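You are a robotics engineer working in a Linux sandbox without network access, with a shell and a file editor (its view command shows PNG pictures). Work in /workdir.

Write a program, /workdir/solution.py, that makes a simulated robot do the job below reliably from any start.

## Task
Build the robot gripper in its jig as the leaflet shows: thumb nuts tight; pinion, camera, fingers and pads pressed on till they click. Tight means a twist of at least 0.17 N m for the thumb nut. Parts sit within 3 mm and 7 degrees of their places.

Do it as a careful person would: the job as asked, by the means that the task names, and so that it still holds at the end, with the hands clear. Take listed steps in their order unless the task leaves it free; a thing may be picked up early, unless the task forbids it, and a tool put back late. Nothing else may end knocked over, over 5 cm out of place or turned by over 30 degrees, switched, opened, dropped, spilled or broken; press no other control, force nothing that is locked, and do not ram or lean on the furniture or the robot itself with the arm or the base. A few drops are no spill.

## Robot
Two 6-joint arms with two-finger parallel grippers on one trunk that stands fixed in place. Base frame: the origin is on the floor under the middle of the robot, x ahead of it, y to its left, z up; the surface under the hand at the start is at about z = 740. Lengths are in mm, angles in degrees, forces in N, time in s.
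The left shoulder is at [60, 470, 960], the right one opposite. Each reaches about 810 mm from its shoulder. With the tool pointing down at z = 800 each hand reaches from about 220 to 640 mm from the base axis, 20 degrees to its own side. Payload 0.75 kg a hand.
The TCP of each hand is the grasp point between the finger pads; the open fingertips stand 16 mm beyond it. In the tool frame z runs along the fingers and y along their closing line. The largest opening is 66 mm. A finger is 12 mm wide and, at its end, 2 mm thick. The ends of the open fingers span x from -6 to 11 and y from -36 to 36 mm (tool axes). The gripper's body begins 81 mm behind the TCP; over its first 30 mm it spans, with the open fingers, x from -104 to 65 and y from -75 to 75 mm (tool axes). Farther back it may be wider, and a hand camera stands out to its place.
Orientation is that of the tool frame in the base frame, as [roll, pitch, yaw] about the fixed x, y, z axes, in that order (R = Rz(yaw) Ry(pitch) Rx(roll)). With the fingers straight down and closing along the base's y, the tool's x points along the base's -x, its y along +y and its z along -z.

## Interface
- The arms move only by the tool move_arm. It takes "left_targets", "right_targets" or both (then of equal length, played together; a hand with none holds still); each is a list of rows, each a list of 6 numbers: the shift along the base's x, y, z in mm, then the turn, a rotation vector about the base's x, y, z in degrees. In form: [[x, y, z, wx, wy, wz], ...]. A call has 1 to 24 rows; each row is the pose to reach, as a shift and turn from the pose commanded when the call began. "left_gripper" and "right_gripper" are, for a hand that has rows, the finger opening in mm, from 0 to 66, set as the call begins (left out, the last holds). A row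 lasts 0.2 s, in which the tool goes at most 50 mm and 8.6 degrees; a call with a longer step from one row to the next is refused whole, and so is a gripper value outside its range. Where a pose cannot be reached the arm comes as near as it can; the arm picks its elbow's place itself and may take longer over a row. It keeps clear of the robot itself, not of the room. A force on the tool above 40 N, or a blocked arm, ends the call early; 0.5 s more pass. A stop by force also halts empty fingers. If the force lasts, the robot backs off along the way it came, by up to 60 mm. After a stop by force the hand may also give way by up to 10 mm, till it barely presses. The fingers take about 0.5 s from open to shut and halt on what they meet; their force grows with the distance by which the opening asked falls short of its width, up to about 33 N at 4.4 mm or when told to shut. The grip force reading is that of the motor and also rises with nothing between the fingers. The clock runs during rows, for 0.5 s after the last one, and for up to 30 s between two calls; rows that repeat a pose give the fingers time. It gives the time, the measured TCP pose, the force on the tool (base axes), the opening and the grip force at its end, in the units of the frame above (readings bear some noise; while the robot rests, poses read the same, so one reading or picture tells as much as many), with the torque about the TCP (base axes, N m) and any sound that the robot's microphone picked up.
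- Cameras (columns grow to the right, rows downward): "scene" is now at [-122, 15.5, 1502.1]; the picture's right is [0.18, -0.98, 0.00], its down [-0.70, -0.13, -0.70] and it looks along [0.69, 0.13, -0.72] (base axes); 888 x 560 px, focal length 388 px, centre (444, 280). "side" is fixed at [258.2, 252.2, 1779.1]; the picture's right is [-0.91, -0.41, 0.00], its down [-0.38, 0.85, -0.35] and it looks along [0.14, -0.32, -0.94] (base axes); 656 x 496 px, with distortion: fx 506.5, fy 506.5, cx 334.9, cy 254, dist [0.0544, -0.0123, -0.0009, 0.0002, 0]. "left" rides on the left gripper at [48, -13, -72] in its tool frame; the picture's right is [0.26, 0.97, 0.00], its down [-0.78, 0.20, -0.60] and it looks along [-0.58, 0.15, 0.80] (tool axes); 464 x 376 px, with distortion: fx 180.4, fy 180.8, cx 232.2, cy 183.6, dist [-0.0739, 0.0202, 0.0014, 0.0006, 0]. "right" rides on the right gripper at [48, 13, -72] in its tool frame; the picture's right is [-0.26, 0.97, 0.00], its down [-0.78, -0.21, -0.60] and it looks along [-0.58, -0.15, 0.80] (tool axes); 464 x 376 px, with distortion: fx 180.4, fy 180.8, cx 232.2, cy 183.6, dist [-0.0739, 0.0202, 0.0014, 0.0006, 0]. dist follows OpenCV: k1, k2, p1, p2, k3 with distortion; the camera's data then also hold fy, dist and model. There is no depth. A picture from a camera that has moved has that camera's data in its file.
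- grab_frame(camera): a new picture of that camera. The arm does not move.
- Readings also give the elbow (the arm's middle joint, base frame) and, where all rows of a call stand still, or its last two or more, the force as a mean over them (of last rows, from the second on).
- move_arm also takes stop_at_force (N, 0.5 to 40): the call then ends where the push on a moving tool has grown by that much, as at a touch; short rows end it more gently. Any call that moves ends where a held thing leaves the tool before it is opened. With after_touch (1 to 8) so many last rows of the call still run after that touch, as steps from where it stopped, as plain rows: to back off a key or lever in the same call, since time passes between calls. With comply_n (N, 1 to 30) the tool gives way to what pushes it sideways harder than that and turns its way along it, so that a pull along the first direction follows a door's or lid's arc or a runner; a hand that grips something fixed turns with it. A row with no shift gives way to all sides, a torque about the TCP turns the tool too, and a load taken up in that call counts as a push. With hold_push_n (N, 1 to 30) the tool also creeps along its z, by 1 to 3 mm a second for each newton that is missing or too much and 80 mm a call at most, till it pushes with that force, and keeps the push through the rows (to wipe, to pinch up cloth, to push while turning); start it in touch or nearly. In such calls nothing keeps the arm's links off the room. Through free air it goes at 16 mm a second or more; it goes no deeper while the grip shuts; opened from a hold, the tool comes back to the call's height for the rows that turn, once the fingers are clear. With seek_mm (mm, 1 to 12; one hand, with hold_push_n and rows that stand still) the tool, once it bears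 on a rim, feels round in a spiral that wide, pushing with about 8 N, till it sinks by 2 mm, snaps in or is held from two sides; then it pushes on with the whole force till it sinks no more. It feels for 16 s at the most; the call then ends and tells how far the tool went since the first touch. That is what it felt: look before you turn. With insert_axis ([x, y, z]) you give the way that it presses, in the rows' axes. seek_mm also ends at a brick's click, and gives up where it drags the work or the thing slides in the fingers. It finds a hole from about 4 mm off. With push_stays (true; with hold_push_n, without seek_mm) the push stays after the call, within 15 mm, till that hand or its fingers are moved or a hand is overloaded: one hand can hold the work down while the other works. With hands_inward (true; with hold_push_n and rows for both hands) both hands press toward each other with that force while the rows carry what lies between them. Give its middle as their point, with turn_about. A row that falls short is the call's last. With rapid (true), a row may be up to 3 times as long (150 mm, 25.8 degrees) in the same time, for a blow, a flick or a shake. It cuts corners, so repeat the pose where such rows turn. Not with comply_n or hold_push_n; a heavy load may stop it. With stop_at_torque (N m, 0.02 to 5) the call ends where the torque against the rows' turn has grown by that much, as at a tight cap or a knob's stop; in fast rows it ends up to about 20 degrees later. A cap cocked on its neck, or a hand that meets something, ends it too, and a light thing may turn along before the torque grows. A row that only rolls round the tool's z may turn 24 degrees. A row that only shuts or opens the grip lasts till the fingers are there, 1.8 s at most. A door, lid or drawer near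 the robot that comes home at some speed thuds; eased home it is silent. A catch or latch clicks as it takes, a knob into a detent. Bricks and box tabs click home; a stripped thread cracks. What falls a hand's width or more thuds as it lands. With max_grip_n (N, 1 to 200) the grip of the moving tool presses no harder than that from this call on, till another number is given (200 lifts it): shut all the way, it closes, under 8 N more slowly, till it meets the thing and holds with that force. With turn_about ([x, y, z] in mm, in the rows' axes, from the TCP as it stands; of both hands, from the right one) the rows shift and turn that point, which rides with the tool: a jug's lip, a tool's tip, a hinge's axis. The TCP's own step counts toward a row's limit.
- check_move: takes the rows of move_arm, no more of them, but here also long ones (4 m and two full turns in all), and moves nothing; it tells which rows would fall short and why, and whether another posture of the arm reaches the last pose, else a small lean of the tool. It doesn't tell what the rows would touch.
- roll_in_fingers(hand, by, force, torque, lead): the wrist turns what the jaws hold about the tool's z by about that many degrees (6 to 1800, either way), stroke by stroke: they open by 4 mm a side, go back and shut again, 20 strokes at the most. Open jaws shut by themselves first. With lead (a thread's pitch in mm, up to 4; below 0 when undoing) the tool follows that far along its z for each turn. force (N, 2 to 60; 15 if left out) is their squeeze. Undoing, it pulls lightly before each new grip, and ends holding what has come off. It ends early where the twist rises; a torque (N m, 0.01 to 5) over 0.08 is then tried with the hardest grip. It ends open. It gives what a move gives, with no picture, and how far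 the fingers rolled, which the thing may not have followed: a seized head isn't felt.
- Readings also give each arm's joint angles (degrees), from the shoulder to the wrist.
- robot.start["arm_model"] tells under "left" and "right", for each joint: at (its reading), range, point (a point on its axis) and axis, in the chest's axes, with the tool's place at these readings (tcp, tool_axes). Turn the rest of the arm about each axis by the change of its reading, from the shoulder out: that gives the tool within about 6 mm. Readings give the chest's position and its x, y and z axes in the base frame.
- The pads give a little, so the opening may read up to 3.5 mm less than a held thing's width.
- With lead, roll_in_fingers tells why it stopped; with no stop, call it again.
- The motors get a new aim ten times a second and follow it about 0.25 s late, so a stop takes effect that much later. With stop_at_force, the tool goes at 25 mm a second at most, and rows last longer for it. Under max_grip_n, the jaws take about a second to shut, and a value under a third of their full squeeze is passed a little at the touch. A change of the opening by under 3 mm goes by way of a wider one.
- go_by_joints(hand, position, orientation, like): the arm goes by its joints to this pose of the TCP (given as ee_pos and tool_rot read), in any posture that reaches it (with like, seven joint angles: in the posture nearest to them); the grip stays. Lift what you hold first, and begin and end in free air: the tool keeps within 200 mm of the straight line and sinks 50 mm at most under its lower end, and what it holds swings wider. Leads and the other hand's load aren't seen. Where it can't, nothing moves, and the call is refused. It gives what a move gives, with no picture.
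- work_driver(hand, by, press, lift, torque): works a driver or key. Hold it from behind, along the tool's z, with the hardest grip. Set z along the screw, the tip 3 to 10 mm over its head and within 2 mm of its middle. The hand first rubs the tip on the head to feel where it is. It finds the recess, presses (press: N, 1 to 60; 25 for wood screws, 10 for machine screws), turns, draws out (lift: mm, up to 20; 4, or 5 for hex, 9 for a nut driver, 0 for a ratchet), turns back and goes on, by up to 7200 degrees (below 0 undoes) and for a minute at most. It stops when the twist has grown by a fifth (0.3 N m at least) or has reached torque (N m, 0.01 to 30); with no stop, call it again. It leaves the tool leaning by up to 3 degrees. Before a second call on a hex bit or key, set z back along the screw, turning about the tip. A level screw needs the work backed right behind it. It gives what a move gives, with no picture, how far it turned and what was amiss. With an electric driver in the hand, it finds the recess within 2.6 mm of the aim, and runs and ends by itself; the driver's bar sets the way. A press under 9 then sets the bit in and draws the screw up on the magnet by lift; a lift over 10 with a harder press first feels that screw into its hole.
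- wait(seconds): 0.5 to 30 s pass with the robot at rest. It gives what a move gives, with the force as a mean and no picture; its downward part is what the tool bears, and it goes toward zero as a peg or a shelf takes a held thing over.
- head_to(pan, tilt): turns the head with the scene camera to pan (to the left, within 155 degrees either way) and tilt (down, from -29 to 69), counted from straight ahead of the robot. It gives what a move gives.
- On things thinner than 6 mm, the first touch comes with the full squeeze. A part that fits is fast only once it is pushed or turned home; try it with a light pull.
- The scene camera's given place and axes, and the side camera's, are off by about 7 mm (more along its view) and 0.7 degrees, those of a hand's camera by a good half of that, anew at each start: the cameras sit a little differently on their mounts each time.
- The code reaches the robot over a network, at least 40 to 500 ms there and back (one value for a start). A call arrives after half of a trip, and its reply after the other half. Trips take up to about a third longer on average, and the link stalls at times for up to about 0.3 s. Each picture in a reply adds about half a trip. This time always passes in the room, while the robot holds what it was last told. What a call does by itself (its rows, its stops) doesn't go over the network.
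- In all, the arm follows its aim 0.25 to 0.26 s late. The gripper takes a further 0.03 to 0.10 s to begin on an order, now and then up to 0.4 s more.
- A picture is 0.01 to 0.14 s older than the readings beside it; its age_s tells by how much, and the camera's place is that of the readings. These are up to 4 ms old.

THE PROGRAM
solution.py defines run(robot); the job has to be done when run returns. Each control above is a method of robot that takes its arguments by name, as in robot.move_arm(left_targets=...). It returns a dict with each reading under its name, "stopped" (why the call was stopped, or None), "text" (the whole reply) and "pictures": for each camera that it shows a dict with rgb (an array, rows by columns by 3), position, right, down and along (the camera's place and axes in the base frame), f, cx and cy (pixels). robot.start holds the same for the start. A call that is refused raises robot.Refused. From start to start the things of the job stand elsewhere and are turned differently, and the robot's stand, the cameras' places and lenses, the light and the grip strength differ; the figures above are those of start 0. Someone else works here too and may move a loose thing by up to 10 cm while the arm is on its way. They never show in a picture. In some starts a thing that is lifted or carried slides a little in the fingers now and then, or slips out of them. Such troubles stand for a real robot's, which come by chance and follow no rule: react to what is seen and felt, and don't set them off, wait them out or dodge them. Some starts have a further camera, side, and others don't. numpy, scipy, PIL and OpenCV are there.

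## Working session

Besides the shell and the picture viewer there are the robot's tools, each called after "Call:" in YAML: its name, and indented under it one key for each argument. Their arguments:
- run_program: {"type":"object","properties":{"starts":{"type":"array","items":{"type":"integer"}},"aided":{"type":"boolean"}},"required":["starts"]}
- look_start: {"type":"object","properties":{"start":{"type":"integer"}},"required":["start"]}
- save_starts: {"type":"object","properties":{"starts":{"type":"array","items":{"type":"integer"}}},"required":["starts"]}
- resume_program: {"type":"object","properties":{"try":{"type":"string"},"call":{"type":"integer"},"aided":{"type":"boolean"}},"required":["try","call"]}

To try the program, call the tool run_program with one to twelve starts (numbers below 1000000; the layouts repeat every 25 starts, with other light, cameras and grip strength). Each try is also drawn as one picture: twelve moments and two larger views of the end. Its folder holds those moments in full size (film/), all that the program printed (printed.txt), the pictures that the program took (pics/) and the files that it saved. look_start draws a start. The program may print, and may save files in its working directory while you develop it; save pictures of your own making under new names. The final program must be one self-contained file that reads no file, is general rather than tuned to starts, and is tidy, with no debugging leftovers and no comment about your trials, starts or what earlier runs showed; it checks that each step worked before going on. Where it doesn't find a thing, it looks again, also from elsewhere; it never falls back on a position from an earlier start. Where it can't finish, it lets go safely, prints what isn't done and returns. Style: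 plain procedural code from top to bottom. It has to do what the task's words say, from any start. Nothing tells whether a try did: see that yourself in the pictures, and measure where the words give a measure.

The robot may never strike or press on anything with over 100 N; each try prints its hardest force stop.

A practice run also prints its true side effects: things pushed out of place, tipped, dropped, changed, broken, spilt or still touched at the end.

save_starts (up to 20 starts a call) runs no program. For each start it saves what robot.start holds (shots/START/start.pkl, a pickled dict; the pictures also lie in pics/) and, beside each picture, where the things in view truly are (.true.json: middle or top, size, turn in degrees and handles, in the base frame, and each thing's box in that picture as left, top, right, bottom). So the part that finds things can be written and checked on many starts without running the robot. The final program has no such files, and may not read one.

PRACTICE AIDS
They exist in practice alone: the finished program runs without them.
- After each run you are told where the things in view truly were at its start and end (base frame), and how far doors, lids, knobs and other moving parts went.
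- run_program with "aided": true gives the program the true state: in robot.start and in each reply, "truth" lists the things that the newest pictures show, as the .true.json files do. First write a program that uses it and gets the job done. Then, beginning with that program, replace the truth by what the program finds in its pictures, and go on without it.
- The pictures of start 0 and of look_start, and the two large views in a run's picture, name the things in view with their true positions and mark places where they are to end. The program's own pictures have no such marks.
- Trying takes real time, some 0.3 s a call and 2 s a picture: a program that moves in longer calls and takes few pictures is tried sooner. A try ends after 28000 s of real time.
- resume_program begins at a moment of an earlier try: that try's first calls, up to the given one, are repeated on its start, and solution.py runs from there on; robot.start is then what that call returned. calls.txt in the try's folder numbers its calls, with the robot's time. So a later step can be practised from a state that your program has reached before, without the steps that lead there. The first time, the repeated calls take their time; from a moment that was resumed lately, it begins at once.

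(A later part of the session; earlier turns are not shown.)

```bash
cd /workdir; wc dev/src/*; cat dev/src/i_work.py
```

```text
  208  1064  8121 dev/src/a_geom.py
  138   913  6645 dev/src/b_shapes.py
  174  1156  8861 dev/src/c_vision.py
  185   968  7284 dev/src/d_world.py
  213  1125  9095 dev/src/e_arms.py
   80   536  3980 dev/src/f_look.py
  190  1271  9730 dev/src/g_find.py
  307  2356 16213 dev/src/h_plan.py
  438  2479 19961 dev/src/i_work.py
  148   690  6359 dev/src/j_main.py
 2081 12558 96249 total
# ---------------------------------------------------------------- looking for parts

def look(arm, *bodies):
    view = snap(arm)
    return [track([view], body) for body in bodies]


def mean_fit(views, body):
    return np.mean([fit for fit in [observe(view, body) for view in views] if fit is not None] or 0)


def unsettle(part, scale):
    """Allows for a sudden shift of a part in the fingers, on the table or with its rack; tells whether it can make one."""
    if any(part is arm.held for arm in world.arms):
        loosen(part, scale * np.array([3, 0.3, 3, 1.5, 5, 1.5]), part.parent.T @ frame(TIP))
    elif part.parent is world.table:
        loosen(part, scale * np.array([3, 3, 0, 0, 0, 3]), frame(part.T[:3, 3]))
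    elif part in world.parts and rack_under(part):
        loosen(rack_under(part), [2.5 * scale, 0, 0, 0, 0, 0])
    else:
        return False
    return True


def track(views, body):
    """Observes a body in some pictures and gives its mean fit; where that is poor, it tries whether the body has shifted."""
    before = save_state()
    fit, best = mean_fit(views, body), save_state()
    for scale, enough in ((1.0, 0.85), (2.5, 0.7)):
        if fit < enough:
            load_state(before)
            if unsettle(body, scale) and (shifted := mean_fit(views, body)) > max(fit + 0.1, 0.45 + 0.05 * scale):
                log('  SLID', body.kind, scale, round(fit, 2), round(shifted, 2))
                fit, best = shifted, save_state()
            load_state(best)
    return fit


def survey(parts, fallen=False, whim=0.0):
    """Looks over the table with both hands."""
    views = []
    for arm in world.arms:
        park(other_arm(arm))
        for ahead, aside in ((-245, 90), (-245, 240), (-245, 390), (-115, 400), (-115, 270), (-115, 140),
                             (10, 150), (10, 280), (10, 410)):
            spot = world.jig.T[:3, 3] + [ahead, aside * arm.side, 120] + whim * RANDOM.uniform([-40, -40, 10], 50)
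            poses = [frame(spot, leaning(0, lean)) for lean in (-10, 0, 10, 20, 30, 40)]
            for T in [T for T in poses if within_limits(joints_for(arm, T)) and hand_room(arm, T, 66, obstacles(arm), 20) >= 20][:1]:
                travel(arm, T, 66)
                view = snap(arm)
                observe(view, world.jig)
                views.append(keep_view(view))
    identify(views, parts, fallen)


def some_points(part, T):
    return apply(T, part.shape.probes[::len(part.shape.probes) // 24 + 1])


def close_views(part):
    """Pictures of a part's place from two sides, by a hand that can see it."""
    views = []
    for arm in sorted(world.arms, key=lambda arm: -arm.side * part.T[1, 3]):
        park(other_arm(arm))
        for elevation in (60, 42):
            T = viewpoint(arm, some_points(part, part.T), [part], [view.T[:3, 3] for view in views], elevation=elevation)
            if T is not None:
                travel(arm, T, 66)
                views.append(keep_view(snap(arm)))
        if views:
            break
    return views


def locate(part):
    """Looks for a part where it was last known to be, and then all over the table."""
    for attempt in range(3):
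        fallen = part.touched or attempt == 2
        if not part.known:
            log('  SURVEY')
            survey([other for other in world.parts if not other.known], fallen, 1.0)
        if part.known:
            identify(close_views(part), [part], fallen)
        if part.known:
            log('PART', part.kind, round(part.score, 2), part.T[:3, 3], round(yaw_of(part.T)), round(tilt_of(part.T)), said(part.kind))
            part.at_seat = False
            return
    raise Trouble(f"the {part.kind} is nowhere to be seen")


# ---------------------------------------------------------------- taking and setting down

def lower(arm, wanted):
    """Brings the fingertips down to a pose, by steps that grow smaller."""
    trim = np.zeros(6)
    for attempt in range(20):
        step, slack = offset(arm.tool.T @ frame(TIP), wanted @ frame(TIP)), 1 + attempt / 25
        if np.linalg.norm(step[:2]) > 1.7 * slack + max(-step[2], 0) / 4 or np.linalg.norm(step[3:]) > 1.3 * slack or step[2] > 2.5:
            glide(arm, [nudged(raised(wanted, height), trim) for height in (15, 8)])
            trim += offset(arm.tool.T, raised(wanted, 8)) / 3
        elif step[2] < -1.2 * slack:
            sink(arm, step[:3] * [1, 1, 0.5] - 0.7 * UP)
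        else:
            log('  lowered', attempt, step)
            return
    raise Trouble(f"the {arm.hand} hand did not get to its place")


def take(part, hop):
    """Grips a part where it is."""
    arm = hop.arm
    opening = opening_at(arm, part, part.T @ hop.hold, hop.width)[0]
    above = top_of(part.shape, part.T) - bottom_of(fingers_shape(opening), part.T @ hop.hold)
    travel(arm, raised(part.T @ hop.hold, above + 25), opening)
    fits = look(arm, part)
    for height in [above + 8] + [8] * int(above > 14):
        glide(arm, [raised(part.T @ hop.hold, height)])
        fits += look(arm, part)
        if max(fits[-2:]) < 0.45 or fits[-1] < 0.3:
            raise Trouble(f"the {part.kind} is not where it was")
    part.touched = True
    lower(arm, part.T @ hop.hold)
    grip(arm, 0)
    if abs(arm.opening - hop.width + 1.2) > 2.8:
        log('  opening', arm.opening, hop.width)
        grip(arm, opening)
        raise Trouble(f"the {part.kind} was not gripped")
    arm.held, arm.width, arm.taken_at = part, hop.width, part.T
    hang(part, arm.tool, np.array([0.6, 0.6, 0.3, 1, 1, 1]) * spin_mask(part))
    part.local[1, 3] -= (part.local @ hop.hold)[1, 3]


def pick(part, hop):
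    lies_still(part, hop.start)
    park(other_arm(hop.arm))
    take(part, hop)
    glide(hop.arm, [raised(hop.arm.tool.T, 20)])
    if look(hop.arm, part)[0] < 0.4:
        raise Trouble(f"the {part.kind} does not sit well in the hand")
    log('  in hand', offset(part.T, hop.arm.tool.T @ inverse(hop.hold)), hop.arm.opening)


def let_go(arm, spare):
    part, width = arm.held, arm.opening + 1
    relax(arm)
    hang(part, world.table, np.array([0.7, 0.7, 0.7, 1.5, 1.5, 1.5]) * spin_mask(part))
    arm.held = None
    grip(arm, width + spare)
    glide(arm, [raised(arm.tool.T, top_of(part.shape, part.T) - bottom_of(arm.tool.shape, arm.tool.T) + 15)])


def put_down(arm, goal):
    part = arm.held
    travel(arm, raised(goal, 25) @ inverse(part.local))
    look(arm, part)
    glide(arm, [raised(goal, 6) @ inverse(part.local)])
    sink(arm, min(goal[2, 3] - part.T[2, 3] - 3, -1.2) * UP)
    let_go(arm, opening_at(arm, part, arm.tool.T, arm.width)[0] - arm.width)
    lies_still(part, part.T)
    part.at_seat = False
    if look(arm, part)[0] < 0.45:
        raise Trouble(f"the {part.kind} did not stay where it was put")
    log('  left at', offset(part.T, goal))


def resting_place(arm):
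    """Where on the table a hand can set down what it holds."""
    part = arm.held
    poses = np.array([standing(*spot, TABLE, yaw) @ rests_of(part.kind)[0] for spot in free_spots(part) for yaw in range(0, 360, 15)])
    tools = poses @ inverse(part.local)
    cost = strain(arm, tools) + np.linalg.norm(poses[:, :3, 3] - part.T[:3, 3], axis=1) / 200
    for k in np.argsort(cost)[:40]:
        if cost[k] + crowding(arm, part, poses[k], tools[k], arm.width, 2) < 8:
            return poses[k]
    return arm.taken_at


# ---------------------------------------------------------------- looking at the work

def post_watcher(arm, part):
    """Sends the other hand to where its camera sees the part and its seat from a second side."""
    watcher, poses = other_arm(arm), [over_seat(part, height) for height in (0, part.seat.mouth, part.seat.mouth + 35)]
    shunned = [Record(shape=body.shape, T=T @ inverse(part.local), halo=0.6) for T in poses for body in (arm.tool, arm.palm)]
    low = part.shape.probes[part.shape.probes[:, 2] < 13]
    T = viewpoint(watcher, apply(raised(poses[1], 4), low[::len(low) // 20 + 1]), [part, arm.tool, arm.palm],
                  apply(poses[1] @ inverse(part.local), arm.camera.local[:3, 3]), shunned)
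    if T is not None:
        travel(watcher, T, 66)
    return [watcher, arm] if T is not None else [arm]


def watch(eyes, part):
    """Pictures of a part and of what it goes on, which has some play."""
    views, base = [snap(arm) for arm in eyes][::-1], part.seat.base
    plates = [plate for plate in world.parts if plate.built and plate.kind in ("deck", "cover")]
    loosen(world.housing, [0.15, 0.15, 0, 0, 0, 0.07])
    mean_fit(views, world.housing)
    if rack_under(base):
        loosen(rack_under(base), [1.2, 0.2, 0, 0.4, 0.15, 0])
    for body in dict.fromkeys(plates[-1:] + [base] * (base is not world.housing)):
        loosen(body, [0.25, 0.25, 0.05, 0.05, 0.05, 0.15])
        track(views, body)
    return views


def check_seat(part, views):
    """Notes whether the pictures show a part at its seat, and whether it is down in it or stuck above."""
    hang(part, part.seat.base, np.zeros(6))
    before, tried, play = save_state(), [], [2 * (part is rack_under(part)), 0, 0, 0, 0, 0]
    for height in np.arange(0, max(part.seat.mouth, 11) + 2, 4):
        suppose(part, part.seat.base, over_seat(part, height), spin_mask(part) * [0.8, 0.8, 1.6, 2.5, 2.5, 1.5] + play)
        tried.append(Record(fit=mean_fit(views, part), height=height_of(part), lift=lift_of(part), T=part.T))
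        load_state(before)
    free = max(tried, key=lambda guess: guess.fit * (guess.height > -2.5))
    rest = np.clip(free.height, 0, THREAD) if part.seat.fixing == "screw" else 0
    suppose(part, part.seat.base, over_seat(part, rest), spin_mask(part) * [0.6, 0.6, 0.5, 0.4, 0.4, 1.2] + play)
    fit = track(views, part)
    log('SEATED', part.kind, round(fit, 2), offset(np.eye(4), inverse(seat_pose(part)) @ part.T), 'free', round(free.fit, 2), offset(np.eye(4), inverse(seat_pose(part)) @ free.T), round(rack_error(part), 1), said(part.kind))
    part.located = max(fit, free.fit) > (0.52 if part.seated else 0.62)
    part.seated = part.located and (fit > free.fit - 0.05 or free.lift < rest + 3.6)
    if not part.seated:
        load_state(before)
        lies_still(part, free.T if part.located else part.T)


def inspect(part):
    """Looks at a part's seat with both hands."""
    eyes, part.known = [], True
    for arm in RANDOM.permutation(world.arms):
        T = viewpoint(arm, some_points(part, over_seat(part, 6)), [part], eyes[0].camera.T[:3, 3] if eyes else None,
                      [Record(shape=part.shape, T=over_seat(part, part.seat.mouth), halo=-50.0)], RANDOM.uniform(30, 45))
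        if T is not None:
            travel(arm, T, 66)
            eyes.append(arm)
    check_seat(part, watch(eyes, part))


# ---------------------------------------------------------------- fitting a part

def radial(arm, step):
    return np.r_[about(2, -arm.q[0]) @ step[:3], step[3:]]


def hover(arm, part, eyes, rim, aside):
    """Steps down to just over a rim and gives the step that is left."""
    loosen(part, [0.3, 0.1, 0.3, 0.3, 1.2, 0.3], arm.tool.T @ frame(TIP))
    way = height_of(part) - rim + 1
    for stair in range(7):
        step = offset(part.T, nudged(over_seat(part, rim), aside))
        if stair and (step[2] > -3 or way < 0):
            break
        down = max(-step[2] / 2, 1.2)
        sink(arm, np.r_[step[:2], -down])
        way -= down
        if stair == 0:
            track(watch(eyes, part), part)
    log('  over', stair, radial(arm, -step + aside), round(rim, 1), 'doubt', doubt(part, part.seat.base)[:3])
    return step


def land(arm, part, rim, step):
    """Sets a part down and tells whether it passed the rim. Pressed on a rim, it slides away from the shoulder."""
    for down in (max(-step[2], 0), 1.25):
        sink(arm, np.r_[step[:2], -down], 5)
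        step = offset(part.T, over_seat(part, rim))
        log('  land', radial(arm, -step))
        if step[2] > 2.5 or step[:3] @ about(2, arm.q[0])[:, 0] < -0.9:
            break
    return step[2] > 2.5


def bear_down(arm, point, depth, force):
    """Lowers the tool by some depth and then presses with a force."""
    way = np.clip((joints_near(arm, raised(arm.tool.T, -3), arm.q) - arm.q) / 0.04, -1, 1)
    aim = aim_for(arm, joints_near(arm, raised(arm.tool.T, -depth), arm.q), way)
    drive(arm, [aim, aim + push_offset(arm, point, force)][int(depth == 0):], rest=2, pace=0.12)


def clicked():
    return "snap" in world.heard or "click" in world.heard


def press_home(arm, part, eyes, short):
    """Pushes a part down its guide to a height, or until it clicks; tells whether it got there."""
    snaps = part.seat.fixing == "click"
    sink(arm, min(short - height_of(part) - 1.5, -1.2) * UP)
    for force in (0.5, 2) + (4, 6.5, 9, 12) * snaps:
        log('  before', force, radial(arm, -offset(part.T, seat_pose(part))), short, world.reply[arm.hand + '_force'])
        if clicked() if snaps else height_of(part) < short + 1.2:
            break
        bear_down(arm, part.T[:3, 3], max(height_of(part) - short, 0) * (force < 3), force)
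    felt = height_of(part)
    relax(arm)
    sprung = height_of(part) - felt
    loosen(part, [0.7, 0.4, 0.7, 1, 1.5, 1], arm.tool.T @ frame(TIP))
    track(watch(eyes, part), part)
    log('  held', round(felt - short, 1), round(sprung, 1), round(lift_of(part) - short, 1), radial(arm, -offset(part.T, seat_pose(part))))
    return clicked() if snaps else lift_of(part) - max(sprung - 0.7, 0) < short + 3


def engage(arm, part, eyes):
    """Brings a part into its seat. Where it comes to rest on a rim, it is lifted and aimed a little differently."""
    rim, trim = part.seat.mouth, np.zeros(6)
    misses = 0
    for attempt in range(20):
        short, room = shortfall(arm, part, seat_pose(part) @ inverse(part.local), arm.width)
        if misses > 7 or room < -4 or not within_limits(joints_for(arm, over_seat(part, rim + 11) @ inverse(part.local))):
            break
        shy = [-0.5 * (part is not rack_under(part)), 0] + min(misses, 3) * RANDOM.uniform([-0.35, -0.3], [0.2, 0.3])
        aside = np.r_[about(2, arm.q[0])[:, :2] @ shy, 0, 0, 0]
        glide(arm, [nudged(over_seat(part, rim + height), aside + trim) @ inverse(part.local) for height in (19, 11)])
        trim += offset(part.T, nudged(over_seat(part, rim + 11), aside)) / (attempt + 3)
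        step = hover(arm, part, eyes, rim, aside)
        slack = 1 + (attempt - misses) / 20
        if (step[2] < -3.5 or np.linalg.norm(step[:2]) + abs(step[5]) * DEG * part.shape.radius > 1.4 * slack
                or np.linalg.norm(step[3:]) > max(1.5, 40 / part.shape.radius) * slack):
            continue
        if land(arm, part, rim, step):
            if press_home(arm, part, eyes, short):
                return
            rim = np.clip(lift_of(part), 4, part.seat.mouth) if part.kind == "deck" else rim
        misses += 1
    raise Trouble(f"the {part.kind} did not find its place")


def slide_home(arm, part):
    for _ in range(10):
        error = rack_error(part)
        if abs(error) < 0.8:
            break
        log('  slide', round(error, 2))
        shift = np.copysign(np.clip(abs(error), 1.2, 2.5), error) * world.housing.T[:3, 0]
        drive(arm, [aim_at(arm, nudged(chain(arm.hand, arm.aim)[0], np.r_[shift, 0, 0, 0]), arm.aim)], rest=1)


def leave_seated(arm, part, eyes):
    slide_home(arm, part)
    let_go(arm, 7)
    check_seat(part, watch(eyes, part))
    if not part.seated:
        raise Trouble(f"the {part.kind} is not in its seat")


def fit(arm, part):
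    travel(arm, over_seat(part, max(part.seat.mouth, 11) + 28) @ inverse(part.local))
    world.heard, part.at_seat = "", True
    eyes = post_watcher(arm, part)
    track(watch(eyes, part), part)
    engage(arm, part, eyes)
    part.seated = True
    leave_seated(arm, part, eyes)


def centre_rack(part):
    """Takes hold of a seated part again and slides it, for as long as its rack is off its place."""
    for attempt in range(5):
        if abs(rack_error(part)) < 1.5 + 0.2 * attempt:
            return
        hop = plan_hop(part, attempt)
        hop.hold = inverse(part.T) @ hop.start @ hop.hold
        park(other_arm(hop.arm))
        take(part, hop)
        eyes = post_watcher(hop.arm, part)
        track(watch(eyes, part), part)
        leave_seated(hop.arm, part, eyes)
    raise Trouble(f"the {part.kind} is off its place along the housing")


# ---------------------------------------------------------------- screwing

def widest_stroke(part):
    """The arm that can turn a nut farthest in one go, and its tool poses about the nut, in clockwise order."""
    strokes, axis = [], frame(seat_pose(part)[:3, 3])
    for lean, arm in itertools.product(range(20, 50, 5), world.arms):
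        poses, heading = [], heading_to(arm, axis[:3, 3])
        for swing in np.arange(75, -76, -7.5):
            R = leaning(heading + swing, lean)
            T = frame(17 * UP - R @ [2, 0, 7], R)
            q = joints_for(arm, raised(axis, THREAD) @ T)
            easy = within_limits(q) and q[1] < 63 and q[2] > 38 and q[4] > 20
            poses = poses + [T] if easy and hand_room(arm, axis @ T, 38, things_around(part), 3) >= 3 else []
            strokes.append((len(poses) - lean / 9, arm, poses))
    arm, poses = max(strokes, key=lambda stroke: stroke[0])[1:]
    if len(poses) < 4:
        raise Trouble("there is no room to turn the thumb nut")
    return arm, poses


def twist(arm, stations):
    """Takes the hand through a stroke; gives the twist at its end in N m, by how far the wrist lags."""
    go(arm, stations)
    lag = stations[-1] - arm.q
    log('  twist', len(stations), 'op', arm.opening, world.reply[arm.hand + "_grasp_force"], 'lag', round((lag[5] + lag[3] * np.cos(arm.q[4] * DEG)) * STIFFNESS[5] / -arm.tool.T[2, 2], 3), 'read', round(arm.tool.T[:3, 2] @ world.reply[arm.hand + "_ft_torque"] / arm.tool.T[2, 2], 3))
    return (lag[5] + lag[3] * np.cos(arm.q[4] * DEG)) * STIFFNESS[5] / -arm.tool.T[2, 2]


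def nut_height(arm, part):
    """How far a nut still is above its seat."""
    views = watch([arm], part)
    suppose(part, part.seat.base, over_seat(part, np.clip(height_of(part), 0, THREAD)), [0.2, 0.2, 1.5, 1, 1, 0])
    seen = mean_fit(views, part)
    log('  nut', round(seen, 2), offset(seat_pose(part), part.T)[:5], said('nut'))
    if seen < 0.5:
        raise Trouble("the thumb nut is not on its stud")
    return height_of(part)


def tighten(part):
    """Runs a nut down stroke by stroke. The jaws squeeze so hard that they slip on it only well past the twist asked for."""
    arm, stroke = widest_stroke(part)
    park(other_arm(arm))
    travel(arm, raised(frame(part.T[:3, 3]) @ stroke[0], 30), 38)
    height = nut_height(arm, part)
    lower(arm, frame(part.T[:3, 3]) @ stroke[0])
    idle = [twist(arm, [joints_for(arm, frame(part.T[:3, 3]) @ T) for T in stroke[1:]])]
    borne = []
    for count in range(650 // len(stroke)):
        axis = frame(over_seat(part, np.clip(height, 0, THREAD))[:3, 3])
        go(arm, [joints_for(arm, axis @ T) for T in stroke[-2::-1]], rest=1)
        if count % 2 == 0:
            height = nut_height(arm, part)
        grip(arm, 0, 28 if len(borne) < 3 else 200)
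        if abs(arm.opening - 23) > 2.5:
            grip(arm, 38)
            raise Trouble("the thumb nut was not gripped")
        turned = twist(arm, [joints_for(arm, raised(axis, -2.5 if height > 5 else -0.7) @ T) for T in stroke[1:]])
        drive(arm, [aim_for(arm, arm.q, 0)], 38, rest=2, max_grip_n=200)
        if turned - np.median(idle) < (0.12 if height < 3.2 else 0.2):
            idle, borne = idle + [turned], []
        else:
            borne.append(turned - np.median(idle))
        if len(borne) > 5 or len(borne) > 1 and min(borne[-2:]) > 0.2:
            break
    glide(arm, [raised(arm.tool.T, 30)])
    if nut_height(arm, part) > 2.7 or np.mean(borne[-3:] or 0) < 0.17:
        raise Trouble("the thumb nut did not get tight")
```

```bash
cd /workdir; cat dev/src/j_main.py; cat dev/exp_build.py
```

```text
# ---------------------------------------------------------------- getting ready

def find_jig():
    """Finds the jig, the one large wooden thing on the table, with the head camera."""
    for pan in (0, -20, 20, 0):
        view = snap_scene()
        red, green, blue = view.soft.transpose(2, 0, 1) + 1
        rows, columns = np.nonzero((red > 1.45 * blue) & (green > 1.2 * blue) & (red < 1.5 * green) & (red > 70))
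        if len(rows):
            spots = on_level(view, np.c_[columns, rows], TABLE + 7)[:, :2]
            counts, xs, ys = np.histogram2d(*spots.T, bins=[np.arange(300, 720, 10), np.arange(-400, 400, 10)])
            ix, iy = np.unravel_index(cv2.blur(np.minimum(counts, 4), (23, 11)).argmax(), counts.shape)
            before = save_state()
            suppose(world.jig, None, standing(xs[ix] + 5, ys[iy] + 5, TABLE, -90), [15, 15, 0.3, 0.02, 0.02, 6])
            if mean_fit([view], world.jig) + mean_fit([view], world.housing) > 1.3:
                world.leaflet.T = frame(world.jig.T[:3, 3])
                return
            load_state(before)
        take_reply(world.robot.head_to(pan=pan, tilt=50))
    raise Trouble("the jig is nowhere to be seen")


def snap_scene():
    view = make_view(world.robot.grab_frame(camera="scene")["pictures"]["scene"])
    view.camera = world.eye
    world.head.local = view.T
    refresh()
    view.T = world.eye.T
    return view


def wake_up(robot):
    world.robot, world.reply, world.heard = robot, robot.start, ""
    world.bodies, world.arms, world.cov = [], [], np.zeros((0, 0))
    for hand in SHOULDERS:
        add_arm(hand)
    world.head = add_body("head", None, np.eye(4), np.zeros(6))
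    world.eye = add_body("camera", world.head, np.eye(4), [6, 6, 10, 0.6, 0.6, 0.6])
    world.table = add_body("table", None, np.eye(4), np.zeros(6))
    world.jig = add_body("jig", None, frame(PIVOT), np.zeros(6))
    world.housing = add_body("housing", world.jig, frame((0, 0, 7)), [0.2, 0.2, 0.05, 0.02, 0.02, 0.1])
    world.jig.built = world.housing.built = True
    easel = np.vstack([rect(175, 500, -330, 330, 0), rect(325, 500, -330, 330, 280)])
    world.leaflet = Record(shape=make_shape([("paper", easel, 0.0)], spacing=100), T=frame(PIVOT), halo=0.0)
    world.trunk = Record(shape=make_shape([box("robot", -200, 182, -560, 560, 740, 837)], spacing=100), T=np.eye(4), halo=0.0)
    world.parts = []
    for kind, base, place, mouth, drop, fixing in STEPS:
        part = add_body(kind, world.table, frame(PIVOT), np.zeros(6))
        base = next(body for body in world.bodies if body.kind == base)
        part.seat = Record(base=base, local=standing(*place), mouth=mouth, drop=drop, fixing=fixing)
        part.known = part.touched = part.at_seat = part.seated = False
        world.parts.append(part)


def calibrate(arm):
    """Learns the arm's errors by looking at the jig from many sides."""
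    centre = world.jig.T[:3, 3]
    heading = heading_to(arm, centre)
    for swing, lean, roll, back, height in ((0, 25, 0, 70, 150), (-45, 45, 0, 50, 140), (0, 40, 90, 20, 150),
                                            (30, 45, 170, 10, 150), (45, 45, 0, 50, 140), (0, 15, 0, 130, 130)):
        T = frame(centre + about(2, heading + swing / 2) @ [-back, 0, height], leaning(heading + swing, lean, roll))
        if within_limits(joints_for(arm, T)):
            go(arm, [joints_for(arm, T)], 66, rest=3)
            view = snap(arm)
            observe(view, world.housing)
            observe(view, world.jig)
    arm.camera.tint = table_tint(view)
    park(arm)


def get_ready():
    for arm in world.arms:
        look(arm, arm.tool)
        go(arm, [joints_for(arm, parking(arm))], 30, 3)
        look(arm, arm.tool)
    find_jig()
    for arm in world.arms:
        calibrate(arm)
    survey(world.parts)


# ---------------------------------------------------------------- the job

PATIENCE = 9000


def free_hands():
    """Sets down what a hand holds, unless that is in its seat, and takes both hands up and away."""
    for attempt, arm in enumerate(3 * sorted(world.arms, key=lambda arm: arm.held is not None)):
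        with contextlib.suppress(Trouble, world.robot.Refused):
            part = arm.held
            if part and (part.seated or part.at_seat and part.seat.fixing == "click" and clicked()):
                let_go(arm, 7)
            elif part:
                put_down(arm, resting_place(arm) if attempt < 4 else arm.taken_at)
            park(arm)


def bring(part, whim):
    """Takes a part to its seat, with new grips on the way where they are needed."""
    for _ in range(7):
        hop = plan_hop(part, whim)
        log(' hop', hop.arm.hand, hop.width, 'lean', round(np.arccos(-hop.hold[2, 2]) / DEG), hop.last, joints_for(hop.arm, hop.start @ hop.hold).round(), joints_for(hop.arm, hop.goal @ hop.hold).round())
        pick(part, hop)
        if hop.last:
            return fit(hop.arm, part)
        put_down(hop.arm, hop.goal)
    raise Trouble(f"the {part.kind} does not come to lie well")


def build_in(part):
    """Does one part's step; after a mishap it looks again and goes on from what it finds."""
    for mishaps in itertools.count():
        part.built = part.located = False
        try:
            if part.at_seat:
                inspect(part)
            if not part.located:
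                locate(part)
            if not part.seated or part.seat.fixing == "click" and not clicked():
                part.seated = False
                bring(part, 0.8 * mishaps)
            if part.seat.fixing == "screw":
                tighten(part)
            centre_rack(part)
            part.built = True
            return
        except (Trouble, world.robot.Refused) as trouble:
            log('TROUBLE', trouble)
            free_hands()
            if mishaps > 6 or world.reply["time_s"] > PATIENCE:
                raise


def run(robot):
    wake_up(robot)
    try:
        get_ready()
        # The pads come up twice: a last look at them shows whether the racks have kept their places.
        for part in world.parts + world.parts[-2:]:
            log.step(part)
            build_in(part)
        print("The gripper is built.")
    except (Trouble, robot.Refused) as trouble:
        print(f"Stopped: {trouble}. Not done:", ", ".join(part.kind for part in world.parts if not part.built))
    free_hands()


import sys
sys.path.insert(0,'/workdir/dev')
from harness import *
@guarded
def run(robot):
    lib.run(Counted(robot))
```

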